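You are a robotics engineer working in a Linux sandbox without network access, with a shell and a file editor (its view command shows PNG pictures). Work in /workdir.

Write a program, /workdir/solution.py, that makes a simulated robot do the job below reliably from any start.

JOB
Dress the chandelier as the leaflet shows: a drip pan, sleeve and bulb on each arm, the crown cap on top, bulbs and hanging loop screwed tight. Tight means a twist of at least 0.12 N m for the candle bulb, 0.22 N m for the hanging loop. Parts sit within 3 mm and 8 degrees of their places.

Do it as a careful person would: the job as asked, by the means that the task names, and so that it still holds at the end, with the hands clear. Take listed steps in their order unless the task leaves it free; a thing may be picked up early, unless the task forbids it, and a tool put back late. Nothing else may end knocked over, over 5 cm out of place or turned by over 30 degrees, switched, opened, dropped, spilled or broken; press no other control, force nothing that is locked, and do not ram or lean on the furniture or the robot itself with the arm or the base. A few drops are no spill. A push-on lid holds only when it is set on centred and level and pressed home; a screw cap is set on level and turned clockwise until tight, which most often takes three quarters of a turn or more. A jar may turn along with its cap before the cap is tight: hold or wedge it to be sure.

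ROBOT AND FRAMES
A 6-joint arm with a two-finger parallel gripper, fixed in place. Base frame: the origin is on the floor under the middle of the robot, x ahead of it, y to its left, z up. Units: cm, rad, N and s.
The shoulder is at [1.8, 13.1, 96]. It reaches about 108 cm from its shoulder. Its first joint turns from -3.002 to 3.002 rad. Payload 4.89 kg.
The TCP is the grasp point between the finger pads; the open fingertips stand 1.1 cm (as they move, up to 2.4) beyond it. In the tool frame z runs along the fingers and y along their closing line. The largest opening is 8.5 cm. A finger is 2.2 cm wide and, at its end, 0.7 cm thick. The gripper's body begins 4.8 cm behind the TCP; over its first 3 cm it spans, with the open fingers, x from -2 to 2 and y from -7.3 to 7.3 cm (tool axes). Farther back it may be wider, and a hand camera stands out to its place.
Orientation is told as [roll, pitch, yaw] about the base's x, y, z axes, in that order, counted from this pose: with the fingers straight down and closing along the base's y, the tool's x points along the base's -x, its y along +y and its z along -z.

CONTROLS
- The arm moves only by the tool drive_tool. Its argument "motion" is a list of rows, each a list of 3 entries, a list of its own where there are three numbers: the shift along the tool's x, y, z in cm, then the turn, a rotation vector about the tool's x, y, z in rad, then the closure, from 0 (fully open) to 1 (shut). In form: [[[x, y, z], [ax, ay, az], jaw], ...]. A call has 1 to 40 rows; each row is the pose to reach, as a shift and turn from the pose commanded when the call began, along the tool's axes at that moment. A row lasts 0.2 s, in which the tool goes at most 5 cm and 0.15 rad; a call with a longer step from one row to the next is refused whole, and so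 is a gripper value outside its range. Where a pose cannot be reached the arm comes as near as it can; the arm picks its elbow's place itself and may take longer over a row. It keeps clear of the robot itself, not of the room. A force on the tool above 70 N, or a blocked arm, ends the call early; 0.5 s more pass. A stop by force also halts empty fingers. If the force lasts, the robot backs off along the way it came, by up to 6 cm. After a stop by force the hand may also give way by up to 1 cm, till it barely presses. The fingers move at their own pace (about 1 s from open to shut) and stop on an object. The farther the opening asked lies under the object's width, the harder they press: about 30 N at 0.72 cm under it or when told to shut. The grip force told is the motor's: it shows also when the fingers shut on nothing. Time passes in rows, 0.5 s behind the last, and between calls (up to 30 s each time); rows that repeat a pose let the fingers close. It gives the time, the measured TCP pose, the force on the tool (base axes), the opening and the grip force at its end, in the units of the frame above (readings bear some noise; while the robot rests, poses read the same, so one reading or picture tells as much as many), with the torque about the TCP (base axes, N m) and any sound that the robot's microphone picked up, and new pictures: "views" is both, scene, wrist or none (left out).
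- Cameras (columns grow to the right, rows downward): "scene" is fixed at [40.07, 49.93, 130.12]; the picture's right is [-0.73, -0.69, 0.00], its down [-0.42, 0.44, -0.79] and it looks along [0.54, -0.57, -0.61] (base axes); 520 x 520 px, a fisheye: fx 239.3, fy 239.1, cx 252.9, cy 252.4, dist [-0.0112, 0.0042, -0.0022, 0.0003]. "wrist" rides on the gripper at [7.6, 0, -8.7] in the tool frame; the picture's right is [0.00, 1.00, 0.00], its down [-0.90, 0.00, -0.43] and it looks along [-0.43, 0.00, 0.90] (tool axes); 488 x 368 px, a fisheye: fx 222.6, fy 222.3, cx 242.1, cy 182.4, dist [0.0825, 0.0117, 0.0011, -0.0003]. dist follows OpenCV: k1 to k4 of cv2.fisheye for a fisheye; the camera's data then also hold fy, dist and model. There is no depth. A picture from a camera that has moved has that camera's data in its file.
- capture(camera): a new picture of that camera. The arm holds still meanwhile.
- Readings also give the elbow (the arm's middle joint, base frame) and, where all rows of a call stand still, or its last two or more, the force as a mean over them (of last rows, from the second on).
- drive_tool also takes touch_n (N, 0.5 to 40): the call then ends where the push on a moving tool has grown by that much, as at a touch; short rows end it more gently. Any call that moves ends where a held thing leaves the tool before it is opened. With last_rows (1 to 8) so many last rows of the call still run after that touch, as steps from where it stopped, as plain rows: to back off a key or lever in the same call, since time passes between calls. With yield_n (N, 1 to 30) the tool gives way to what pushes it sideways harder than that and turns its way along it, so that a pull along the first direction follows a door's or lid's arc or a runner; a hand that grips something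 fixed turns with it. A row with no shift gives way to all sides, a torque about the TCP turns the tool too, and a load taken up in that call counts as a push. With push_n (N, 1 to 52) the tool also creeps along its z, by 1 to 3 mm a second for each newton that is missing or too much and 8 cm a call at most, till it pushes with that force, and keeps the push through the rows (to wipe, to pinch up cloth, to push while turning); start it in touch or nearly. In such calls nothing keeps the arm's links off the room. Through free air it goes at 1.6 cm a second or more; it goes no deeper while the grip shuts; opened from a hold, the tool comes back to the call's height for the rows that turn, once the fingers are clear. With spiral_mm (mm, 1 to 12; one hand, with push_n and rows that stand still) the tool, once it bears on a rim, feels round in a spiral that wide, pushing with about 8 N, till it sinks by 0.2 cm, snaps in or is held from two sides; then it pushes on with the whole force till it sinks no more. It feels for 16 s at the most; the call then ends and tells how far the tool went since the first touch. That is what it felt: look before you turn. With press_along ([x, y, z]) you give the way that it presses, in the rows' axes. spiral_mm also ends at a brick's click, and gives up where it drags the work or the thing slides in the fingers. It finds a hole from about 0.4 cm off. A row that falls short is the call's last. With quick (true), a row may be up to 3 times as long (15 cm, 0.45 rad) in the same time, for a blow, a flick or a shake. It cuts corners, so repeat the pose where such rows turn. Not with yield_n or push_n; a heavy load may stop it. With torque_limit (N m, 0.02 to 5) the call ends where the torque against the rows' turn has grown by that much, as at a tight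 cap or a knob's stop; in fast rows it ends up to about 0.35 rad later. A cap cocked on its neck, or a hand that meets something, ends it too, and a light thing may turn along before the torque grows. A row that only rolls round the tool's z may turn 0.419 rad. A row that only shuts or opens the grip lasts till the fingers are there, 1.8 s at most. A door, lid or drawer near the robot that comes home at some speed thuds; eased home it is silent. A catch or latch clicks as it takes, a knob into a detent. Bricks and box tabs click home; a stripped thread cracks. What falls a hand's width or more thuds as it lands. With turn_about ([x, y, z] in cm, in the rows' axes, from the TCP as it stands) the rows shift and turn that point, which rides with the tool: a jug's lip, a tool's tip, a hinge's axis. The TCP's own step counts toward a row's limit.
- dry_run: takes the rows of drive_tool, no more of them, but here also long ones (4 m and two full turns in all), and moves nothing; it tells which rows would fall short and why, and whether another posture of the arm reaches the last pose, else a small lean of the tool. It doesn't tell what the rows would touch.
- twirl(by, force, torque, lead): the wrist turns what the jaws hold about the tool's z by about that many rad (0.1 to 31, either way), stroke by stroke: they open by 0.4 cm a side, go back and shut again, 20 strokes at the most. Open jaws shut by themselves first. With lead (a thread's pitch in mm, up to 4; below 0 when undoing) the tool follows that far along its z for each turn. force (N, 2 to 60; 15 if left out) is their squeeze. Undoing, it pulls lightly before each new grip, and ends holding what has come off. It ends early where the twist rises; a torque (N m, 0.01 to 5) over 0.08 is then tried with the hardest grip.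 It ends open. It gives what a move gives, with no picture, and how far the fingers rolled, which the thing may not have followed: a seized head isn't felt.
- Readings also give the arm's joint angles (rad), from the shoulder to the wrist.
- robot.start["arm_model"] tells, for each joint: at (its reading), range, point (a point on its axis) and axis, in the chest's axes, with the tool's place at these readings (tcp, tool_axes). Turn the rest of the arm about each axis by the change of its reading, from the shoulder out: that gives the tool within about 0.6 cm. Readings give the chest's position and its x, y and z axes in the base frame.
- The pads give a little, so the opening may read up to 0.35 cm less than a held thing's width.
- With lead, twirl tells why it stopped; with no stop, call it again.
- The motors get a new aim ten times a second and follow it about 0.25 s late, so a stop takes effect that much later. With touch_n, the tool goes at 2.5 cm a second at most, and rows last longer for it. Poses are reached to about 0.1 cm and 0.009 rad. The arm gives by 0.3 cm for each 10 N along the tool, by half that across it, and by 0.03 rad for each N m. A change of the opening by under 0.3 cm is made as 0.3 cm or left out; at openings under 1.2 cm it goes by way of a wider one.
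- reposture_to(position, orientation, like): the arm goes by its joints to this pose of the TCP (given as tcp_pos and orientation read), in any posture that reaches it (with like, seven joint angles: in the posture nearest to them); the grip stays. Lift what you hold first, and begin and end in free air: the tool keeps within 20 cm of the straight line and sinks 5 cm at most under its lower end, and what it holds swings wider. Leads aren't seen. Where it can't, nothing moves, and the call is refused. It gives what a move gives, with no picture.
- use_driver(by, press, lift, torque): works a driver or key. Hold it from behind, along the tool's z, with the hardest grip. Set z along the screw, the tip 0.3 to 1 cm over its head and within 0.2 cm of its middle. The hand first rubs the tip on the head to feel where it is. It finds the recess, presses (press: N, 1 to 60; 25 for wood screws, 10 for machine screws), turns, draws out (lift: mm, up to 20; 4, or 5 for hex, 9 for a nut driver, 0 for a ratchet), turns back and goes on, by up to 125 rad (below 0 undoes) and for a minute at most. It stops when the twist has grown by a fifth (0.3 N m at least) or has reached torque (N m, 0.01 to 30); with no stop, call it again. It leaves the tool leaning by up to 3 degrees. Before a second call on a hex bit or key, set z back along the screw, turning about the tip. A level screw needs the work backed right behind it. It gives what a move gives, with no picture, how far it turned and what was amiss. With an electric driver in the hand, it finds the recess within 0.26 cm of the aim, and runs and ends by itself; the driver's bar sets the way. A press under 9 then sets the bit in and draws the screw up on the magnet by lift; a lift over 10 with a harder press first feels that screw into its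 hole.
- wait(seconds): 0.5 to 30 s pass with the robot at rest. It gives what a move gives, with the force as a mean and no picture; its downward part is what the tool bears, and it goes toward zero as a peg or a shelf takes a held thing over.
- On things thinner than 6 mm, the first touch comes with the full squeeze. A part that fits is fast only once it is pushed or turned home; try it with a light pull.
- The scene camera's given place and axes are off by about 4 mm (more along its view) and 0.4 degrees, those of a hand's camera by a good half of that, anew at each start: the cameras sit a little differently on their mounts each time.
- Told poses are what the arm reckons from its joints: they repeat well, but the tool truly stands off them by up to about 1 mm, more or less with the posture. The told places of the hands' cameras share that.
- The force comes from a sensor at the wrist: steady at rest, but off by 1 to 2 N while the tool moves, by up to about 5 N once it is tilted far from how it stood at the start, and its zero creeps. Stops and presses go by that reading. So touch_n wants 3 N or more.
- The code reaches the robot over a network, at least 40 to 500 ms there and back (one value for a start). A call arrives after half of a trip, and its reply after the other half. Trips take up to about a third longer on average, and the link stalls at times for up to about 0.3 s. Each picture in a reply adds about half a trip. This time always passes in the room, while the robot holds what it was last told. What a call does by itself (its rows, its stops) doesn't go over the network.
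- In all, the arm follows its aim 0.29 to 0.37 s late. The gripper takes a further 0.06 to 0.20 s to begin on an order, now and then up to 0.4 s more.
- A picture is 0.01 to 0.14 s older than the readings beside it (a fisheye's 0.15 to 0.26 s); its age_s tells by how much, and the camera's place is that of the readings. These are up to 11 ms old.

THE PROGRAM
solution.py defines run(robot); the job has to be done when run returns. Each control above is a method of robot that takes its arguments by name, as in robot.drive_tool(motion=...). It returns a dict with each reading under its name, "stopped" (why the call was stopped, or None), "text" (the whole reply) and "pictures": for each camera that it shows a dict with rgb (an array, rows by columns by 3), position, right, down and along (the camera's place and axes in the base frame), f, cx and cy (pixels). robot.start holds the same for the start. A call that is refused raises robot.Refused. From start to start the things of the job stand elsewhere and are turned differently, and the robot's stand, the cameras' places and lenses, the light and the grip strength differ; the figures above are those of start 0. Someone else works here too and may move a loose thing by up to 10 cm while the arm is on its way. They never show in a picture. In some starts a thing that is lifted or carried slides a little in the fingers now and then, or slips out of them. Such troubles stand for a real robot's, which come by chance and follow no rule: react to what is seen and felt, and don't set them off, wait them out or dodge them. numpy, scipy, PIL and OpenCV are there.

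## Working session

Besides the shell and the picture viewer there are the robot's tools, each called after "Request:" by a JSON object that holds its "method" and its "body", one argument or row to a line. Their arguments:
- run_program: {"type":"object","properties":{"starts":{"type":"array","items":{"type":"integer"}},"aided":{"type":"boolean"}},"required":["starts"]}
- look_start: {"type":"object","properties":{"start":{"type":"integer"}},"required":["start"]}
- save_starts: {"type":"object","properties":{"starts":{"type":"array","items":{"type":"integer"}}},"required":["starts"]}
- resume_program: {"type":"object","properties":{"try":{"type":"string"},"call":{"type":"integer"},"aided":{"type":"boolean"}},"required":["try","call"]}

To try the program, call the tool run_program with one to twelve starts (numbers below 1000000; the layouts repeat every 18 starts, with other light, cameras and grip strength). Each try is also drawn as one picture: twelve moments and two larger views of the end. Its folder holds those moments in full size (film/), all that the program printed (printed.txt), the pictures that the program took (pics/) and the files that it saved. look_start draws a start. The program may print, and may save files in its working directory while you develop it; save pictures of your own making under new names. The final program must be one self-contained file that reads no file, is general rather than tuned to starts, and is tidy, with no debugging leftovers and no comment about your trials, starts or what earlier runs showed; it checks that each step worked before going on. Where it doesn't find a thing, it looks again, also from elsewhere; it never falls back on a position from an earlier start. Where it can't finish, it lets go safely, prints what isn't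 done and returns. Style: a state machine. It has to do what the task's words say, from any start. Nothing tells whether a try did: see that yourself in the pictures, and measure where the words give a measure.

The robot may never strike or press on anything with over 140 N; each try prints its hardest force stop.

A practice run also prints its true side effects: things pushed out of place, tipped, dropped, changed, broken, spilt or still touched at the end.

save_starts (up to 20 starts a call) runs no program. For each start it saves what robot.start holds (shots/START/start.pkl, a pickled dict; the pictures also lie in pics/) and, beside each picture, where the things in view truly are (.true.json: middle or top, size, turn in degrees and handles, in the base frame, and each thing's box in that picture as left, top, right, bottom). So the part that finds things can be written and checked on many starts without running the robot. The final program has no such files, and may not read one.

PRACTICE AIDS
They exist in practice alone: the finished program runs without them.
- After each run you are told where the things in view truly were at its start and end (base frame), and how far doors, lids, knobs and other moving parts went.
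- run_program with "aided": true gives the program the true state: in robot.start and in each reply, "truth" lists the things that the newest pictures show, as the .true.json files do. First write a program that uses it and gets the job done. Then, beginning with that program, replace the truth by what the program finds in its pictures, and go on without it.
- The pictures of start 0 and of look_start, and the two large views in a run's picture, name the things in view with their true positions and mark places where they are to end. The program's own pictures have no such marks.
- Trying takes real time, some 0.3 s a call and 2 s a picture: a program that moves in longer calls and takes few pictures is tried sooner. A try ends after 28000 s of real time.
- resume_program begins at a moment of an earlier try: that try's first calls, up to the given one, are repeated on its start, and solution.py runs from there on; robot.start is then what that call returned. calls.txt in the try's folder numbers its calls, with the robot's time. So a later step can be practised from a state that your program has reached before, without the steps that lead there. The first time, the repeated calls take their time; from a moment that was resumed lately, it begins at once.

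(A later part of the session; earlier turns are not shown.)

```bash
cd /workdir/dev; cat src/55_plan.py
```

```text
# ---------------------------------------------------------------- planning

class Space:
    """How far the arm, the hand and its load (spheres in the tool frame) stay clear of everything; and ways through it."""
    TIGHT, FREE, ROOMY = .2, 1.4, 2.

    def __init__(self, kinematics, world, *without):
        self.kinematics, self.world = kinematics, world
        self.spheres = world.spheres(*without)
        self.tree, self.radii = cKDTree(self.spheres[:, :3]), np.append(self.spheres[:, 3], 0)
        self.floor = TABLE if world.table else TABLE + 28

    def to_walls(self, points):
        """The distance to the wall behind the table and to what stands beside it."""
        if not self.world.table:
            return np.full(points.shape[:-1], np.inf)
        x, y, z = np.moveaxis((points - self.world.table.p) @ self.world.table.R, -1, 0)
        return np.minimum(self.world.half[1] - y, np.maximum(self.world.half[0] - abs(x), z - 16))

    def to_things(self, points, reach):
        distance, index = self.tree.query(points, 3, distance_upper_bound=reach + 2 * self.ROOMY)
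        return (distance - self.radii[index]).min(-1)

    def clearance(self, poses, opening, load=None):
        """One figure for each pose; below zero where something touches or the arm cannot reach."""
        q, slack = self.kinematics.solve(poses)
        result, points = np.full(len(q), -9.), np.vstack([corners(*box) for box in hand_boxes(opening)])
        reached = np.flatnonzero(slack > 0)
        for batch in (reached[i:i + 200] for i in range(0, len(reached), 200)):
            (p, R), arm = self.kinematics.chain(q[batch])
            hand = points @ R.swapaxes(1, 2) + p[:, None]
            lowest = hand[..., 2].min(1)
            clear = [hand_gap(Pose(p, R), opening, self.spheres), self.to_walls(hand).min(1),
                     hand[:, points[:, 2] < -3, 2].min(1) - self.floor - .5,
                     (np.minimum.reduce([self.to_things(arm, 7.), self.to_walls(arm), arm[..., 2] - self.floor])
                      - Kinematics.RADII).min(1)]
            clear.append(2 * (np.linalg.norm(hand[:, -40:, None] - arm[:, None, Kinematics.NEAR_HAND], axis=3).min((1, 2)) - 5))
            if load is not None:
                held = load[:, :3] @ R.swapaxes(1, 2) + p[:, None]
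                gap = (self.to_things(held, 1.8) - load[:, 3]).min(1)
                clear.append(np.interp(gap, (-.12, 0, self.FREE, 3), (-1, .45, self.FREE, 3)))
                lowest = np.minimum(lowest, (held[..., 2] - load[:, 3]).min(1) + .4)
            # The fingertips and the load may come close to the table, but do not count as free there.
            clear.append(np.interp(lowest - self.floor, (0, .12, 4, 6), (-1, .8, self.FREE, self.ROOMY)))
            result[batch] = np.minimum.reduce(clear)
        return result.reshape(poses.p.shape[:-1])

    def way_out(self, pose, opening, load=None):
        """Poses that lead in straight legs from a tight place into the open, without coming closer to anything; or None."""
        back, steps = -pose.R[:, 2], np.append(np.arange(0, 6, .5), np.arange(6, 24))
        if load is not None:
            # A part may brush what it already rests against.
            load = np.column_stack([load[:, :3], np.minimum(load[:, 3], self.to_things(pose.apply(load[:, :3]), 1.8) - .04)])
        need, lift = min(self.TIGHT, self.clearance(pose, opening, load) - .04), UP * (0. if load is None else .6)
        poses = pose.moved(lift + steps[:, None] * unit(np.array([back, back + UP, UP] if load is None else [UP, back + UP, back]))[:, None])
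        clear = self.clearance(poses, opening, load)
        worst = np.minimum.accumulate(clear, 1)
        cost = (.04 * steps + .05 * np.arange(3)[:, None] - 2 * np.minimum(worst, .8) - clear
                - np.minimum(clear, 1).cumsum(1) / (1 + np.arange(len(steps))))
        cost[(worst < max(need, min(worst[0, 0] - .1, .45))) | (clear < self.FREE) | (steps < 5)] = np.inf
        if np.isfinite(cost).any():
            return [pose.moved(lift), poses.at(np.unravel_index(cost.argmin(), cost.shape))]
        return self.wriggle(pose, opening, load, min(need - .05, 0))

    def wriggle(self, pose, opening, load, need):
        """Climbs toward more room by small random steps, keeping the best paths, and straightens the first to get out."""
        chance, paths, worst = self.world.chance, [[pose]], np.array([self.ROOMY])
        for count in range(90):
            parent = chance.integers(len(paths), size=250)
            ends, size = Pose.stack([path[-1] for path in paths]).at(parent), min(.3 + .02 * count, 1.)
            lever = ends.R[:, :, 2] * chance.choice([0, 0, 12, 24], (250, 1))
            swings = turn(chance.normal(size=(250, 3)) * .02 * size * (count > 3 or load is None))
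            shifts = unit(chance.normal((0, 0, .3), 1, (250, 3))) * min(size, .8) * chance.choice([.3, 1], (250, 1))
            poses = Pose(ends.p - lever + shifts, swings) * Pose(lever, ends.R)
            clear, away = self.clearance(poses, opening, load), np.linalg.norm(poses.p - pose.p, axis=1)
            score = clear + np.minimum(worst[parent], clear) + .1 * away + .03 * poses.p[:, 2] + chance.normal(0, .05, 250)
            best = [i for i in np.argsort(-score)[:25] if clear[i] >= need]
            if not best:
                return None
            paths, worst = [paths[parent[i]] + [poses.at(i)] for i in best], np.minimum(worst[parent], clear)[best]
            if clear[best[0]] >= self.FREE + .2 and away[best[0]] >= 5:
                return self.straightened(paths[0], opening, load)[1:]
        return None

    def straightened(self, path, opening, load):
        clear, kept = self.clearance(Pose.stack(path), opening, load), [0]
        while kept[-1] < len(path) - 1:
            i = kept[-1]
            kept.append(next((k for k in range(len(path) - 1, i + 1, -2) if (
                self.clearance(Pose.stack([path[i].blend(path[k], (n - i) / (k - i)) for n in range(i, k)]), opening, load)
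                >= np.minimum(clear[i:k], .9) - .05).all()), i + 1))
        return [path[i] for i in kept]

    def leg(self, a, b):
        """Poses along the straight line between two sets of joint angles."""
        n = 2 + int(abs(b - a) @ (90, 90, 60, 30, 30, 12) / 1.5)
        return self.kinematics.chain(np.linspace(a, b, n))[0]

    def route(self, start, goal, opening, load=None):
        """Legs in joint space from one pose to another that keep well clear, as arrays of poses; or None.

        Where the straight way is barred, trees of detours grow upward from both ends until a leg joins them."""
        ends, chance = Pose.stack([start, goal]), self.world.chance
        trees, at_ends = [[[q]] for q in self.kinematics.solve(ends)[0]], self.clearance(ends, opening, load)

        def free(poses):
            away = np.linalg.norm(poses.p - ends.p[:, None], axis=2)
            need = np.minimum((at_ends[:, None] - .15 + .08 * away).min(0), margin)
            over_table = load is None or self.world.on_table(poses.p, -4) | (away.min(0) < 12)
            return (self.clearance(poses, opening, load) >= need) & over_table

        def passable(one, other):
            poses = self.leg(one, other)
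            return free(poses.at(np.s_[::6])).all() and free(poses).all()

        def highest(tree):
            heights = self.kinematics.chain(np.array([path[-1] for path in tree]))[0].p[:, 2]
            return [tree[i] for i in np.argsort(chance.normal(0, 4, len(tree)) - np.minimum(heights, TABLE + 36))[:9]]

        def branches(tree, end, first):
            if first:
                inward = unit((self.kinematics.origin - end.p) * (1, 1, 0))
                shifts = np.array([UP * up + inward * pull for up in (7, 14, 22, 32) for pull in (0, 8, 20)])
                paths = [tree[0] + [q] for q in self.kinematics.solve(end.moved(shifts))[0]]
            else:
                paths = [path + [path[-1] + chance.normal((0, -.08, 0, 0, 0, 0), (.08, .08, .12, .2, .2, .4)) * size]
                         for size in chance.choice([.2, .5, 1, 2], 20) for path in highest(tree)]
            reached = free(self.kinematics.chain(np.array([path[-1] for path in paths]))[0])
            return list(itertools.islice((path for path in itertools.compress(paths, reached) if passable(*path[-2:])), 8))

        for count, margin in enumerate(np.linspace(self.FREE, .8, 24) if at_ends[1] >= 0 else ()):
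            pairs = sorted(itertools.product(*map(highest, trees)),
                           key=lambda pair: (abs(np.diff(pair[0] + pair[1][::-1], axis=0)) @ (3, 3, 2, 1, 1, .3)).sum())
            way, legs = next((out + back[::-1] for out, back in pairs if passable(out[-1], back[-1])), None), []
            while way:
                skip = next((k for k in range(len(way) - 1, 1, -1) if count > 1 and passable(way[0], way[k])), 1)
                legs, way = legs + [self.leg(way[0], way[skip])], way[skip:]
                if len(way) == 1:
                    return legs
            for tree, end in zip(trees, (start, goal)):
                tree += branches(tree, end, count == 0)
        return None


# A pick has the tool's pose and opening, and the ways out from there with the hand empty and laden.
# A delivery has the tool's poses for looking, for hovering and for letting go.
Pick = namedtuple('Pick', 'cost thing part grip pitch pose opening empty laden', defaults=(None, None))
Delivery = namedtuple('Delivery', 'cost spot look hover release')


class Planner:
    """Chooses how parts are taken, where they go, and how the hand turns them."""
    AWKWARD = 4.5       # a part that costs more than this to fit is first set aside

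    def __init__(self, kinematics, world):
        self.kinematics, self.world = kinematics, world

    def space(self, *without):
        return Space(self.kinematics, self.world, *without)

    def strain(self, poses, clearance):
        """The cost of a tight place, of an awkward posture, and of repeating a failure."""
        slack, rise = self.kinematics.solve(poses)[1].reshape(clearance.shape), poses.R[..., 2, 2]
        cost = np.interp(clearance, (-.1, Space.TIGHT, .8), (7.8, 2.4, 0)) + 4 * np.maximum(.2 - slack, 0) + .6 * (1 + rise) ** 2
        for failed in self.world.failed:
            cost += 2 * ((np.linalg.norm(poses.p - failed.p, axis=-1) < 3) & ((poses.R * failed.R).sum((-1, -2)) > 2.75))
        return np.where((clearance >= -.1) & (rise < .1), cost, np.inf)

    @staticmethod
    def grip_poses(thing, part, grip, ways):
        """Tool poses and their costs for rows of azimuth, pitch, roll, offset across the pads and depth in the fingers."""
        azimuth, pitch, roll, offset, depth = ways.T
        frame = part * grip.frame
        R = frame.R @ hand_axes(*np.radians([azimuth, pitch, roll]))
        x, y, z = R[:, 2].T
        across = np.clip(offset - .5 * x, -.75, .75)
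        below = abs(x) * PAD + x * across + abs(y) * (grip.width / 2 + 1.3) - y * grip.aside
        bite = np.minimum((frame.p[2] - TABLE - .17 - below) / np.maximum(-z, .01), depth)
        poses = Pose(frame.p, R) * Pose(np.column_stack([-across, 0 * x + grip.aside, bite - fingertip(grip.width)]), np.eye(3))
        cost = 2 * abs(pitch - grip.best) / grip.most + 4 * abs(y) + abs(roll) / max(.7 * grip.skew, 1) + 1.5 * abs(offset) + 1.2 - bite
        sound = ((bite > .25) & (z < -.3) & (abs(y) < (.15 if thing.shape is LOOP else .55)) & (depth < 1.21)
                 & (abs(pitch) >= grip.least) & (abs(pitch) <= grip.most) & (abs(roll) <= grip.skew))
        sound &= hand_gap(poses, grip.width + .3, thing.spheres) > -.05
        return poses.at(sound), cost[sound] + (not grip.firm), ways[sound]

    def picks(self, thing, grips, rounds):
        """Ways to close the fingers on a part without touching anything else, the best first.

        A grid of grips is refined in some rounds by scattering new ones round those with most room."""
        space, chance, found = self.space(thing), self.world.chance, []
        parts = [thing.pose] + [reversed_pose(SLEEVE, thing.pose)] * bool(thing.shape is SLEEVE and thing.pose.R[2, 2] < .7)
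        grid = np.array(list(itertools.product(range(0, 360, 10), range(-150, 151, 10), [0], [0], [1.2])), float)

        def room(poses, width, gap):
            own = hand_gap(poses, width + gap, thing.spheres) + .15
            return np.minimum(space.clearance(poses, width + gap), np.where(own > .25, own + .25, own))

        for part, grip in itertools.product(parts, grips):
            poses, cost, ways = self.grip_poses(thing, part, grip, grid)
            for spread in np.geomspace(1, .06, rounds if len(ways) else 0):
                ways = ways[np.argsort(.4 / rounds * cost - np.minimum(room(poses, grip.width, .7), .8))]
                best = ways[np.sort(np.unique(ways[:, :2] // (15, 45), axis=0, return_index=True)[1])[:int(3 + 57 * spread)]]
                scatter = chance.normal(size=(900 // len(best), *best.shape)) * (10, 10, .6 * grip.skew, .5, .5) * spread
                poses, cost, ways = self.grip_poses(thing, part, grip, np.vstack([best, *(best + scatter)]))
            for gap in (1.8, 1.1, .7)[:3 if len(ways) else 0]:
                total = cost + self.strain(poses, room(poses, grip.width, gap)) + .3 / gap
                found += [Pick(total[i], thing, part, grip, ways[i, 1], poses.at(i), grip.width + gap)
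                          for i in np.flatnonzero(np.isfinite(total))]
        return sorted(found, key=lambda pick: pick.cost)

    def with_ways(self, pick, goal):
        """The pick with its ways out, and dearer where the part brushes along something; None if it cannot get to the goal."""
        space, load = self.space(pick.thing), placed(pick.pose.inverse(), pick.thing.spheres)
        empty = self.space().way_out(pick.pose, pick.opening)
        laden = empty and space.way_out(pick.pose, pick.grip.width, load)
        if not laden or not space.route(laden[-1], goal, pick.grip.width, load):
            return None
        path = np.array([pose.apply(load[:, :3]) for pose in along([pick.pose] + laden, .3, .03)])
        brushes = ((space.to_things(path, 1.8) - load[:, 3]).min(1) < .1).sum()
        return pick._replace(cost=pick.cost + brushes * (.1 if pick.grip.firm else .3), empty=empty, laden=laden)

    def deliveries(self, thing, held, width):
        """Ways to put a part, held in this pose in the tool frame, on a post; the best first."""
        space, mount, found = self.space(thing), MOUNTS[thing.shape], []
        load = placed(held, thing.shape.spheres)
        turns = Pose(np.zeros((36, 3)), turn(np.outer(np.arange(36) * np.pi / 18, UP))) * held.inverse()
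        ahead = unit(np.cross(turns.R[:, :, 1], UP))
        heights = np.append(mount.rest + np.arange(3) * .5, np.linspace(mount.rest, mount.entry + .8, 4)[1:])
        for spot in self.world.posts(thing.shape):
            poses = turns.moved(spot + heights[:, None, None] * UP)
            clear = np.minimum(space.clearance(poses, width + 1.6), space.clearance(poses, width) + .6)
            release = np.array([self.strain(poses.at(i), clear[i:].min(0)) + .2 * i for i in range(3 if thing.shape is PAN else 1)])
            looks = poses.at(-1).moved(np.array([3.5, 1.5, 0])[:, None, None] * ahead + 1.8 * UP)
            look = self.strain(looks, space.clearance(looks, width, load) - .6) + np.array([0, .5, 1])[:, None]
            q = self.kinematics.solve(Pose.stack([poses.at(0), looks.at(0)]))[0].reshape(2, -1, 6)
            cost = np.where(abs(q[0] - q[1]).max(1) < 1.5, release.min(0) + look.min(0), np.inf)
            found += [Delivery(cost[i], spot, looks.at((look[:, i].argmin(), i)), poses.at((-1, i)), poses.at((release[:, i].argmin(), i)))
                      for i in np.flatnonzero(np.isfinite(cost))]
        return sorted(found, key=lambda delivery: delivery.cost)

    def set_downs(self, thing, held, width):
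        """Ways to lay a held part on a free place of the table, turned so that it is easy to take again."""
        space, table, grip = self.space(thing), self.world.table, GRIPS[thing.shape][0]
        spots = table.apply(np.array(list(itertools.product(range(-48, 49, 3), range(-24, 25, 3), [0.]))))
        room = cKDTree(space.spheres[:, :2]).query(spots[:, :2])[0]
        reach = np.linalg.norm((spots - self.kinematics.origin)[:, :2], axis=1)
        bad = np.maximum(12 - room, 0) / 2 + np.maximum(abs(reach - 64) - 10, 0) / 8 + np.linalg.norm(spots - thing.middle, axis=1) / 60
        lowest, found = (thing.spheres[:, 2] - thing.spheres[:, 3]).min(), []
        for i in np.argsort(bad)[:12]:
            moved = thing.pose.moved(spots[i] - thing.middle * (1, 1, 0) - UP * lowest)
            parts = Pose.stack([moved.turned(turn(UP * a), spots[i]) for a in np.arange(18) * np.pi / 9])
            x, y, _ = ((.1 * heading(self.kinematics.outward(spots[i])) - UP) @ parts.R).T
            again = parts * Pose(grip.frame.p, hand_axes(np.arctan2(y, x), math.radians(grip.best))) * station(-1.4)
            poses = parts * held.inverse()
            cost = bad[i] + sum(self.strain(p, space.clearance(p.moved(UP * .3), width + 1.6)) for p in (poses, again, poses.moved(6 * UP)))
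            found += [Delivery(cost[k], spots[i], *(poses.at(k).moved(UP * z) for z in (6, 1, 0))) for k in np.flatnonzero(np.isfinite(cost))]
        return sorted(found, key=lambda delivery: delivery.cost)

    def fetch(self, thing, aside=False, grips=None):
        """The best pick from which a part can go straight onto the chandelier, or be set aside; else None."""
        best, limit = None, np.inf if aside else self.AWKWARD
        grips = grips or [grip for grip in GRIPS[thing.shape] if grip.firm or aside]
        for rounds, enough in ((0, 3), (8, 5), (24, 0))[:3 if aside else 2]:
            tried = []
            for pick in self.picks(thing, grips, rounds):
                if pick.cost >= limit - .2:
                    break
                alike = [(pose, pitch) for grip, pose, pitch in tried if grip is pick.grip]
                if len(alike) > 9 // len(grips) + 1 or any(
                        np.dot(pick.pose.gap(pose), (.3, 1)) < .15 or abs(pick.pitch - pitch) < 5 for pose, pitch in alike):
                    continue
                held = pick.pose.inverse() * pick.part
                ends = self.set_downs(thing, held, pick.grip.width) if aside else self.deliveries(thing, held, pick.grip.width)
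                cost = pick.cost + (ends[0].cost * (not aside) if ends else np.inf)
                whole = cost < limit and self.with_ways(pick._replace(cost=cost), ends[0].look)
                tried.append((pick.grip, pick.pose, np.nan if aside or cost < limit and not whole else pick.pitch))
                if whole and whole.cost < limit:
                    best, limit = whole, whole.cost
            if best and best.cost < enough:
                break
        return best

    def blockers(self, thing):
        """The loose parts that stand in the way of the best grip on this one."""
        world = copy.copy(self.world)
        world.loose = [thing]
        pick = Planner(self.kinematics, world).fetch(thing, aside=True)
        if not pick:
            return []
        poses = Pose.stack(along([pick.pose] + pick.empty, .5, .05))
        arm = self.kinematics.chain(self.kinematics.solve(poses)[0])[1]
        arm = np.column_stack([arm.reshape(-1, 3), np.tile(Kinematics.RADII, len(arm))])
        return [t for t in self.world.loose if t is not thing
                and min(hand_gap(poses, pick.opening, t.spheres).min(), touching(arm, t.spheres)) < .7]

    def refuge(self, pan):
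        """The shortest free way over the table, as points, to a place where a pan can be taken; or None."""
        world, others = copy.copy(self.world), self.world.spheres(pan)
        for distance, angle in itertools.product(range(6, 22, 3), np.arange(18) * np.pi / 9):
            points = pan.pose.p + np.arange(distance + 2)[:, None] * heading(angle)
            moved = Thing(PAN, UPRIGHT.moved(points[-2]))
            if world.on_table(points[-1], 5) and touching(np.insert(points[2:] + UP, 3, 3.2, axis=1), others) > 0:
                world.loose = [moved if t is pan else t for t in self.world.loose]
                if any(pick.cost < 3.5 for pick in Planner(self.kinematics, world).picks(moved, GRIPS[PAN], 0)):
                    return points
        return None

    def pull(self, pan, points, sleeve, held):
        """Poses that bring the end of a held sleeve down into a pan's dish and lead it along these points; or None."""
        space, chance, load = self.space(pan, sleeve), self.world.chance, placed(held, SLEEVE.spheres)
        parts = hand_axes(*chance.uniform((-np.pi, -.8, -.8), (np.pi, .8, .8), (6000, 3)).T) * (1, -1, -1)
        paths, worst = [[]] * len(parts), np.full(len(parts), Space.FREE)
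        for count, point in enumerate([points[0]] * 9 + list(points)):
            slope = np.hypot(parts[:, 0, 2], parts[:, 1, 2])
            poses = Pose(point + (.45 + 1.26 * slope[:, None]) * UP, parts) * held.inverse()
            clear = np.where(slope < .72, space.clearance(poses, HOOK.width, load), -9)
            worst = np.minimum(worst, clear) if count > 8 else worst
            best = np.argsort(-clear - 2 * worst + chance.normal(0, .03, len(clear)))[:60]
            paths = [paths[i] + [poses.at(i)] * (count > 8) for i in best] * 15
            parts = turn(chance.normal(0, .03 if count > 5 else .1, (len(paths), 3))) @ np.tile(parts[best], (15, 1, 1))
            parts[:60], worst = poses.R[best] @ held.R, np.tile(worst[best], 15)
        way = worst[0] > 0 and self.space(sleeve).way_out(paths[0][0], HOOK.width, load)
        return way[::-1] + paths[0] if way else None

    def tow(self, pan):
        """For a pan that is out of reach: the pick of a sleeve to pull it with, if there is one, and the pan's way."""
        points = self.refuge(pan)
        for sleeve in (t for t in self.world.loose if t.shape is SLEEVE and points is not None):
            pick = self.fetch(sleeve, True, [HOOK])
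            if pick and self.pull(pan, points, sleeve, pick.pose.inverse() * pick.part):
                return pick, points
        return None, None

    def arc(self, thing):
        """The best clockwise arc for turning a part on its post, as tool poses a notch apart, placed about zero; or None."""
        space, thread, arcs = self.space(thing), THREADS[thing.shape], []
        azimuths = self.kinematics.outward(thing.pose.p) + np.pi - np.arange(2 * NOTCHES) * 2 * np.pi / NOTCHES
        for tilt in np.radians(thread.tilts):
            R = hand_axes(azimuths, tilt)
            poses = Pose(thing.pose.p + UP * (thread.height + 1.25) - (fingertip(thread.width) - 1.25) * R[:, :, 2], R)
            q, slack = self.kinematics.solve(poses)
            clear = space.clearance(poses.moved(np.array([.6, -.9])[:, None, None] * UP), thread.clearing).min(0)
            free = (clear > .5) & (slack > .03)
            breaks = np.flatnonzero(~free[1:] | ~free[:-1] | (abs(np.diff(q, axis=0)).max(1) > .2)) + 1
            run = max(np.split(np.arange(len(free)), breaks), key=len)
            if len(run) > NOTCHES * (.55 if thing.shape is LOOP else .08):
                arcs.append((.55 * NOTCHES / len(run) + 2 * tilt, poses.at(run).moved(-thing.pose.p)))
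        return min(arcs, key=lambda arc: arc[0])[1] if arcs else None

    def outlook(self, thing):
        """A planner for the time when this part's turn has come and it is the last of its kind."""
        world = copy.copy(self.world)
        world.fitted = list(world.fitted)
        for shape in ORDER[len(world.fitted):ORDER.index(thing.shape) + ORDER.count(thing.shape) - 1]:
            spot = min(world.posts(shape), key=lambda p: np.linalg.norm(p - thing.middle))
            world.fitted.append(Thing(shape, UPRIGHT.moved(spot + UP * MOUNTS[shape].home)))
        world.loose = [t for t in world.loose if t is thing or ORDER.index(t.shape) > ORDER.index(thing.shape)]
        return Planner(self.kinematics, world)
```

```bash
cd /workdir/dev; cat src/60_arm.py; cat src/70_job.py
```

```text
# ---------------------------------------------------------------- moving

class Mishap(Exception):
    """A step did not go as planned."""


class Arm:
    """Sends the tool along paths of base-frame poses and keeps the latest readings."""

    def __init__(self, robot):
        self.robot = robot
        self.closure = 0.
        self.read(robot.start)
        self.aim = self.pose

    def read(self, reply):
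        self.pose = Pose(np.array(reply['tcp_pos'], float),
                         Rotation.from_euler('xyz', reply['orientation']).as_matrix() * (-1, 1, -1))
        self.opening, self.squeeze = reply['gripper_width'], reply['gripper_force']
        self.force, self.torque = np.array(reply['contact_force'], float), np.array(reply['torque'], float)
        self.stopped = reply['stopped']

    def send(self, poses, **limits):
        """One call with these rows. Rows count from the commanded pose, which has to be reckoned along."""
        back = self.aim.inverse()
        rows = [[(back * a).p.tolist(), turn_of((back * a).R).tolist(), self.closure] for a in poses]
        self.read(self.robot.drive_tool(motion=rows, **limits))
        distance, angle = poses[-1].gap(self.pose)
        arrived = not self.stopped and distance < .8 + .01 * self.aim.gap(poses[-1])[0] and angle < .1
        if self.stopped and 'measured' not in self.stopped:
            self.aim = min([self.aim] + along([self.aim] + poses, .05, .005), key=lambda a: np.dot(a.gap(self.pose), (1, 10)))
        else:
            self.aim = poses[-1] if arrived else self.pose
        return arrived

    def anchor(self):
        """Counts the next move from where the tool truly is, which takes out the error of the moves before."""
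        self.aim = self.pose

    def follow(self, poses, step=4.5, angle=.14, **limits):
        """Goes through the poses in straight legs; tells whether the tool got to the end."""
        rows = along([self.aim] + list(poses), step, angle)
        while rows:
            n = next((i for i, a in enumerate(rows) if i == 39 or self.aim.gap(a)[1] > 2.8), len(rows))
            now, rows = rows[:n], rows[n:]
            if not self.send(now if rows else now + now[-1:], **limits):
                return False
        return True

    def creep(self, poses, step=.4, touch=8):
        """The same, slowly, and only until the tool touches something."""
        return self.follow(poses, step, step / 12, touch_n=touch)

    def feel(self):
        """Presses down lightly and feels round in a spiral; tells whether the load came to be held from the sides."""
        self.send([self.aim] * 3, push_n=6, spiral_mm=4, press_along=(-UP @ self.aim.R).tolist())
        self.anchor()
        return 'two sides' in (self.stopped or '')

    def twist(self, axis, readings=1):
        """The torque about the upright through this point, as the mean of some readings."""
        total = 0.
        for i in range(readings):
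            if i:
                self.send([self.aim])
            total += self.torque[2] + np.cross(self.pose.p - axis, self.force)[2] / 100
        return total / readings

    def jaws(self, opening):
        self.closure = float(np.clip(1 - opening / OPEN, 0, 1))
        self.send([self.aim] * 3)


# ---------------------------------------------------------------- the job

class Job:
    """The state machine. Each state is a method that does one step, checks it, and returns the next state."""
    PATIENCE = 24       # fresh starts and mishaps without progress, after which the job is given up
    # Rings of survey views about the arm's first axis: radius, degrees between views, tilt and swivel of the hand.
    SWEEPS = [[(51, 22, -.1, 0), (75, 14, -.05, 0)], [(42, 25, -.1, .9), (62, 17, -.1, -.9), (78, 15, .05, .9)],
              [(48, 21, -.1, -1.5), (68, 15, 0, 1.5)]]

    def __init__(self, robot):
        self.robot, self.arm, self.world = robot, Arm(robot), World()
        self.kinematics = Kinematics(robot.start)
        self.planner = Planner(self.kinematics, self.world)
        self.home = self.arm.pose
        self.seat, self.blue = UPRIGHT, None        # the camera's error on the hand, and the table's colour
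        self.awkward = []                           # parts that cannot go straight onto the chandelier
        self.thing = self.pick = self.delivery = None
        self.venture = None                         # the pose that is to blame if the present step goes wrong
        self.held, self.aside = None, False         # the part's pose in the hand, and whether it goes back to the table
        self.towing = None                          # a pan that the held part is to pull, and its way
        self.arc, self.notch, self.turns = None, 0, 0.
        self.attempts = self.setbacks = 0

    def run(self):
        state = self.survey
        while state:
            try:
                state = state()
            except (Mishap, self.robot.Refused) as trouble:
                print(f'{state.__name__}: {trouble}')
                self.setbacks += 1
                state = None if state == self.finish else self.recover if self.setbacks < self.PATIENCE else self.finish
        for shape in ORDER[len(self.world.fitted):]:
            print(f'Not done: a {shape.name} is not on.')
        for thing in self.world.fitted:
            if thing.slack:
                print(f'Not done: a {thing.shape.name} is not tight.')

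    # ---- what the states share

    def look(self):
        view = View(self.robot.capture(camera='wrist')['pictures']['wrist'], self.blue, self.arm.pose, self.arm.opening)
        view.camera, self.blue = view.told * self.seat, view.blue
        return view

    def situation(self):
        """The space round the hand, its opening and its load."""
        if self.held:
            return self.planner.space(self.thing), self.arm.opening, placed(self.held, self.thing.shape.spheres)
        return self.planner.space(), self.arm.opening, None

    def withdraw(self, planned=None):
        """Leaves a tight place; by the way planned before, or else upward, if no better one is found."""
        space, opening, load = self.situation()
        if space.clearance(self.arm.aim, opening, load) < Space.FREE:
            way = space.way_out(self.arm.aim, opening, load) or planned or [self.arm.aim.moved(UP * 3)]
            if not self.arm.creep(way, .5, 15):
                raise Mishap(self.arm.stopped or 'the way out is blocked')

    def travel(self, goal):
        """Goes to a pose in the open; tells whether it got there."""
        space, opening, load = self.situation()
        self.arm.anchor()
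        legs = space.route(self.arm.aim, goal, opening, load)
        arrived = legs and all(self.arm.follow([leg.at(i) for i in range(len(leg.p) - 1, 0, -2)][::-1]) for leg in legs)
        if legs and self.arm.stopped:
            raise Mishap(self.arm.stopped)
        return bool(arrived)

    def sweep(self, rings):
        """Pictures from above, from all places on these rings that look onto the table."""
        origin, views = self.kinematics.origin * (1, 1, 0), []
        ground = np.stack(np.meshgrid(np.arange(-110, 130, 1.5), np.arange(-130, 130, 1.5), [TABLE]), -1)[:, :, 0]
        blue = np.zeros(ground.shape[:2], np.uint8)
        poses = [Pose(origin + radius * heading(a) + UP * 109, hand_axes(a + swivel, tilt))
                 for radius, step, tilt, swivel in rings for a in np.radians(np.arange(-130 // step * step, 131, step))]
        seen = [View(picture) for picture in self.robot.start['pictures'].values()]
        while True:
            for view in seen:
                blue |= View.sample(view.share('table') * view.free, view.pixels(ground)) > .7
            hull = cv2.convexHull(np.float32(ground[largest_patch(blue, 3)][:, :2]))
            wanted = [i for i, a in enumerate(poses) if cv2.pointPolygonTest(hull, a.p[:2].tolist(), True) > -9]
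            if not wanted:
                return views
            pose = poses.pop(min(wanted, key=lambda i: np.linalg.norm(poses[i].p - self.arm.pose.p)))
            seen = [self.look()] if self.travel(pose) else []
            views += seen

    def circle(self, target, swivels, tilt, places):
        """Pictures of a point from several sides, with the point at one of these places in the tool frame."""
        views = []
        for R in hand_axes(self.kinematics.outward(target) + np.radians(swivels), tilt):
            if any(self.travel(Pose(target - R @ place, R)) for place in places):
                views.append(self.look())
        return views

    def has_grip(self, width):
        return self.arm.squeeze > 6 and abs(self.arm.opening - width) < .75

    def let_go(self):
        self.held = None
        self.arm.jaws(self.pick.grip.width + 1.6)
        self.withdraw()

    def swing(self, notch):
        """Moves the open fingers along their arc round the part."""
        notches = np.linspace(self.notch, notch, 2 + abs(notch - self.notch) // 2).round().astype(int)
        if not self.arm.follow([self.arc.at(i).moved(self.thing.pose.p) for i in notches]):
            raise Mishap(f'the hand cannot get round the {self.thing.shape.name}')
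        self.notch = notch

    # ---- the states

    def survey(self):
        """Finds the chandelier, the furnishings and all loose parts."""
        world, views = self.world, []
        self.arm.jaws(OPEN)
        for rings in self.SWEEPS:
            views += self.sweep(rings)
            if not world.chandelier:
                if not views or not world.find_chandelier(views):
                    continue
                views += self.circle(world.chandelier.pose.p + 14 * UP, (-150, -80, 80, 150), -.1, [(-15, 0, 20), (-11, 0, 20), (-7, 0, 21)])
                found, self.seat = calibrate(world.chandelier.pose, views)
                world.chandelier.pose = found.pose
            world.find_furnishings(views)
            if world.find_parts(views):
                break
        if not world.chandelier:
            raise Mishap('the chandelier is not in sight')
        self.awkward = [t for t in world.loose if not self.planner.outlook(t).fetch(t)]
        return self.choose

    def choose(self):
        """Picks the next part of the leaflet's order, or a part that has to be set aside first."""
        world, planner, self.towing = self.world, self.planner, None
        self.thing, self.setbacks = next((t for t in world.fitted if t.slack), None), self.setbacks + 1
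        if self.setbacks > self.PATIENCE or len(world.fitted) == len(ORDER) and not self.thing:
            return self.finish
        if self.thing:
            return self.check
        shape = ORDER[len(world.fitted)]
        due = sorted((t for t in world.loose if t.shape is shape), key=lambda t: (world.failures(t), t not in self.awkward))
        urgent = [t for t in due if t in self.awkward]
        trapped = [t for t in world.loose if t in self.awkward and t not in due]

        def blockers(things):
            return (other for t in things for other in planner.blockers(t))
        groups = [(2 * trapped, True), (blockers(trapped), True), (urgent, False), (urgent, True), (blockers(urgent), True),
                  (due, False), (due, True), (blockers(due), True)]
        for self.thing, self.aside in ((t, aside) for things, aside in groups for t in things):
            self.pick = planner.fetch(self.thing, self.aside)
            if self.pick:
                return self.approach
        for pan in due if shape is PAN else ():
            self.pick, points = planner.tow(pan)
            if self.pick:
                self.thing, self.aside, self.towing = self.pick.thing, True, (pan, points)
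                return self.approach
        raise Mishap(f'no {shape.name} is within reach')

    def approach(self):
        """Goes over the part, measures it again, and puts the open fingers round it."""
        thing, pick = self.thing, self.pick
        way, self.venture = [pick.pose] + pick.empty, pick.pose
        self.arm.jaws(pick.opening)
        if not self.travel(way[-1]):
            raise Mishap(f'no way leads to the {thing.shape.name}')
        found = self.world.measure_nearby(thing, self.look())
        if found.seen > .25:
            if found.match < .45:
                raise Mishap(f'the {thing.shape.name} is no longer where it was')
            shift, thing.pose = found.pose * thing.pose.inverse(), found.pose
            if np.dot(pick.pose.gap(shift * pick.pose), (1, 3)) > .6:
                return self.choose
            self.pick, way = pick._replace(part=shift * pick.part, pose=shift * pick.pose), [shift * pose for pose in way]
        self.arm.anchor()
        if not self.arm.creep(way[::-1]) and self.arm.pose.gap(way[0])[0] > .25:
            raise Mishap(f'the fingers touched something on the way to the {thing.shape.name}')
        return self.grip

    def grip(self):
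        """Centres the fingers by a last picture, closes them, and lifts."""
        thing, pick, arm = self.thing, self.pick, self.arm
        found = self.world.measure_nearby(thing, self.look())
        shift = found.pose * thing.pose.inverse() if found.match > .5 and found.seen > .25 else UPRIGHT
        pose, part, thing.pose = shift * pick.pose, shift * pick.part, shift * thing.pose
        if np.dot(pose.gap(pick.pose), (1, 3)) > 1:
            self.withdraw(pick.empty)
            return self.choose
        if pose.gap(arm.pose)[0] > .08:
            arm.anchor()
            arm.creep([pose], .1)
        for harder in (0, .35):
            arm.jaws(pick.grip.width - .45 - harder)
            if arm.squeeze > 10:
                break
        if not self.has_grip(pick.grip.width):
            raise Mishap(f'the fingers missed the {thing.shape.name}')
        held = arm.pose.inverse() * part
        centre = (held * pick.grip.frame).p
        if pick.grip.firm:
            held = held.turned(shortest_turn(held.R[:, 2], unit(held.R[:, 2] * (1, 0, 1))), centre)
        self.held, self.attempts = held.moved(np.array([0, -pick.grip.aside - centre[1], 0])), 0
        thing.pose = part
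        try:
            self.withdraw(pick.laden)
        except Mishap:
            if self.has_grip(pick.grip.width):
                arm.creep([pose], .3)
            self.let_go()
            raise
        return self.tow if self.towing else self.carry

    def tow(self):
        """Pulls a pan that is out of reach to a better place, with the end of the held sleeve in its dish."""
        (pan, points), arm = self.towing, self.arm
        self.held = arm.pose.inverse() * fit_in_hand(SLEEVE, arm.pose * self.held, self.look(), .12).pose
        way = self.planner.pull(pan, points, self.thing, self.held)
        if not way or not self.travel(way[0]) or not self.has_grip(HOOK.width):
            raise Mishap('the sleeve did not get to the drip pan')
        arm.anchor()
        if not arm.creep(way, touch=7):
            raise Mishap('the sleeve caught on something')
        pan.pose = UPRIGHT.moved(points[-2])
        self.withdraw()
        return self.carry

    def carry(self):
        """Brings the part over its post, or over a free place on the table."""
        thing, width = self.thing, self.pick.grip.width
        ends = (self.planner.set_downs if self.aside else self.planner.deliveries)(thing, self.held, width)
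        self.venture = None
        self.delivery = next((end for end in ends[:12] if self.travel(end.look)), None)
        if not self.delivery:
            raise Mishap(f'there is no way with the {thing.shape.name}')
        if not self.has_grip(width):
            raise Mishap(f'the {thing.shape.name} has slipped out')
        self.venture = self.delivery.release
        return self.set_down if self.aside else self.align

    def set_down(self):
        thing, arm = self.thing, self.arm
        if arm.creep([self.delivery.hover], touch=6):
            arm.creep([self.delivery.release.moved(UP * -.3)], .1, 5)
        thing.pose = arm.pose * self.held
        thing.pose = thing.pose.moved(UP * (TABLE - (thing.spheres[:, 2] - thing.spheres[:, 3]).min()))
        self.let_go()
        found = self.world.measure_nearby(thing, self.look())
        if found.match < .45:
            raise Mishap(f'the {thing.shape.name} is not where it was laid')
        thing.pose, self.awkward = found.pose, [t for t in self.awkward if t is not thing]
        return self.choose

    def align(self):
        """Measures the part in the hand and its post in one picture, and brings the one over the other."""
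        thing, arm, mount = self.thing, self.arm, MOUNTS[self.thing.shape]
        view = self.look()
        drop = (self.delivery.release * self.held).p[2] - TABLE
        found = fit_in_hand(thing.shape, arm.pose * self.held, view, .05 if self.attempts else .12)
        slid, self.held = found.pose.gap(arm.pose * self.held), arm.pose.inverse() * found.pose
        if np.dot(slid, (1, 5)) > .8 and self.attempts < 3:
            self.attempts += 1
            return self.carry
        post = UPRIGHT.moved(self.delivery.spot)
        mask = self.world.sight(view, placed(post, mount.post.spheres), thing) & view.clear_of(placed(found.pose, thing.shape.spheres))
        seen = fit(mount.post, post, [view], [mask], (.08, .08, .03, 1e-4, 1e-4, 1e-4), spans=(3, 2, 1.5, 1, 1))
        spot = (seen.pose.p if seen.match > .4 and seen.seen > .2 else post.p) * (1, 1, 0) + UP * TABLE
        upright = Pose(spot, shortest_turn(found.pose.R[:, 2], UP) @ found.pose.R) * self.held.inverse()
        self.delivery = self.delivery._replace(hover=upright.moved(UP * (mount.entry + .4)), release=upright.moved(UP * drop))
        arm.anchor()
        if not arm.follow([self.delivery.hover.moved(UP * .6)], 1.5):
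            raise Mishap(arm.stopped or 'the arm fell short')
        return self.insert

    def insert(self):
        """Lowers the part onto its post; where it lands on something, the wrist feels round for the way in."""
        thing, arm, mount, delivery = self.thing, self.arm, MOUNTS[self.thing.shape], self.delivery
        end = delivery.release.moved(UP * (.1 if thing.shape in (PAN, SLEEVE) else -.5))
        mouth = delivery.hover.moved(-UP * min(2., delivery.hover.p[2] - end.p[2]))

        def excess():
            """How far the part is still too high, if it is still held."""
            return (arm.pose * self.held).p[2] - TABLE - mount.caught if self.has_grip(self.pick.grip.width) else 0.
        for goal, step, touch in ((delivery.hover, .3, 6), (mouth, .12, 6), (end, .3, 7)):
            arm.anchor()
            if not arm.creep([goal], step, touch):
                break
        confined = (thing.shape is LOOP or excess() > 0) and arm.feel()
        if excess() > .3 * confined and arm.creep([arm.aim.moved(UP * (delivery.look.p - arm.aim.p)), delivery.look], .5, 12):
            self.attempts += 1
            if self.attempts > 3:
                raise Mishap(f'the {thing.shape.name} does not go on')
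            return self.align
        self.world.loose.remove(thing)
        self.world.fitted.append(thing)
        thing.pose = Pose(delivery.spot + UP * mount.rest, (delivery.release * self.held).R)
        self.let_go()
        return self.check

    def check(self):
        """Looks whether the part sits where it belongs, from more sides if one picture leaves a doubt."""
        thing, world, views = self.thing, self.world, [self.look()]
        for swivels in ((), (-60, 0, 60), (-120, 120, 180)):
            views += self.circle(thing.middle, swivels, .45, [(4, 0, 10), (3, 0, 15), (2, 0, 20)]) if swivels else []
            found = world.measure_on_post(thing, views, TABLE + MOUNTS[thing.shape].entry + .3)
            if found.match > .5 and found.seen > .3 and np.dot(found.pose.gap(thing.pose), (1, .5)) < .45:
                self.venture, self.setbacks = None, self.setbacks * thing.slack
                return self.embrace if thing.slack else self.choose
        if thing.shape in THREADS and not thing.slack:
            thing.slack = True
            raise Mishap(f'the {thing.shape.name} is not home')
        world.fitted.remove(thing)
        world.loose.append(thing)
        thing.pose = found.pose
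        raise Mishap(f'the {thing.shape.name} does not sit on its post')

    def embrace(self):
        """Puts the open fingers round a bulb or the loop, and finds its axis by pictures from two sides."""
        thing, arm, thread = self.thing, self.arm, THREADS[self.thing.shape]
        self.arc, self.turns, space = self.planner.arc(thing), 0., self.planner.space()
        arm.jaws(thread.clearing)
        for self.notch in range(0, len(self.arc.p) if self.arc else 0, NOTCHES // 12):
            pose = self.arc.at(self.notch).moved(thing.pose.p)
            way = space.way_out(pose, thread.clearing)
            if way and self.travel(way[-1]):
                break
        else:
            raise Mishap(f'the hand cannot get round the {thing.shape.name}')
        arm.anchor()
        if not arm.creep(way[::-1] + [pose]):
            raise Mishap(f'the fingers touched the {thing.shape.name} too soon')
        views = []
        for notch in (min(NOTCHES // 4, len(self.arc.p) - 1), 0):
            self.swing(notch)
            views.append(self.look())
        found = self.world.measure_on_post(thing, views)
        if found.match > .35:
            thing.pose = Pose(np.append(found.pose.p[:2], thing.pose.p[2]), axes(UP, found.pose.R[:, 0]))
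        arm.anchor()
        return self.stroke

    def stroke(self):
        """Grips the part and turns it clockwise, to the arc's end or until the wrist feels the twist that it needs."""
        thing, arm, arc = self.thing, self.arm, self.arc
        thread, mount = THREADS[thing.shape], MOUNTS[thing.shape]
        by_faces = abs(arc.R[:NOTCHES // 2 + 1, :, 1] @ thing.pose.R[:, 0]).argmin()
        self.swing(by_faces if thing.shape is LOOP else 0)
        idle, twist, bias = arm.twist(thing.pose.p, 2), 0., arm.force
        arm.jaws(thread.holding)
        if not self.has_grip(thread.width):
            raise Mishap(f'the fingers missed the {thing.shape.name}')
        while self.notch < len(arc.p) - 1 and twist < thread.twist:
            # A push from the side shows that the true axis lies that way.
            push = (arm.force - bias) * (1, 1, 0)
            thing.pose = thing.pose.moved(.015 * (push - np.clip(push, -2.5, 2.5)))
            gently = twist > .35 * thread.twist or arm.stopped
            steps = np.arange(min(2 if gently else 38, len(arc.p) - self.notch))
            poses = [arc.at(self.notch + i).moved(thing.pose.p - UP * thread.lead * i / NOTCHES) for i in steps]
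            if not arm.follow(poses[1:], **({} if gently else {'torque_limit': .4 * thread.twist})) and gently:
                raise Mishap(f'the hand cannot turn the {thing.shape.name}')
            done = np.argmin([pose.gap(arm.aim)[1] for pose in poses])
            self.notch, self.turns = self.notch + done, self.turns + done / NOTCHES
            thing.pose = Pose(thing.pose.p - UP * thread.lead * done / NOTCHES, turn(-UP * 2 * np.pi * done / NOTCHES) @ thing.pose.R)
            twist = abs(arm.twist(thing.pose.p) - idle)
        loaded = arm.twist(thing.pose.p, 4 if twist > .5 * thread.twist else 1)
        arm.jaws(thread.clearing)
        thing.pose.p[2] = max(thing.pose.p[2], TABLE + mount.home)
        if twist > .5 * thread.twist and abs(loaded - arm.twist(thing.pose.p, 4)) > .85 * thread.twist:
            thing.pose.p[2], thing.slack = TABLE + mount.home, False
            self.withdraw()
            return self.check
        if self.turns > (mount.rest - mount.home) / thread.lead + 4:
            raise Mishap(f'the {thing.shape.name} does not get tight')
        return self.stroke

    def recover(self):
        """Puts down what is still held and gets clear, before looking at everything again."""
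        if self.venture:
            self.world.failed.append(self.venture)
        self.venture = None
        if self.held and self.has_grip(self.pick.grip.width):
            self.aside = True
            self.withdraw()
            return self.carry
        self.held = None
        if self.arm.squeeze > 3:
            self.arm.jaws(self.arm.opening + 1.2)
        self.withdraw()
        return self.survey

    def finish(self):
        """Lowers what is still held until it rests on something, and takes the hand clear of the work."""
        if self.arm.squeeze > 3:
            if self.held:
                below = self.arm.aim.moved(-UP * np.arange(0, 80, .5)[:, None])
                barred = self.planner.space(self.thing).clearance(below, self.arm.opening) < Space.TIGHT
                self.arm.creep([below.at(max(barred.argmax() - 1, 0))], .5, 7)
            self.held = None
            self.arm.jaws(self.arm.opening + 1.6)
        self.withdraw()
        self.travel(self.home)


def run(robot):
    Job(robot).run()
```

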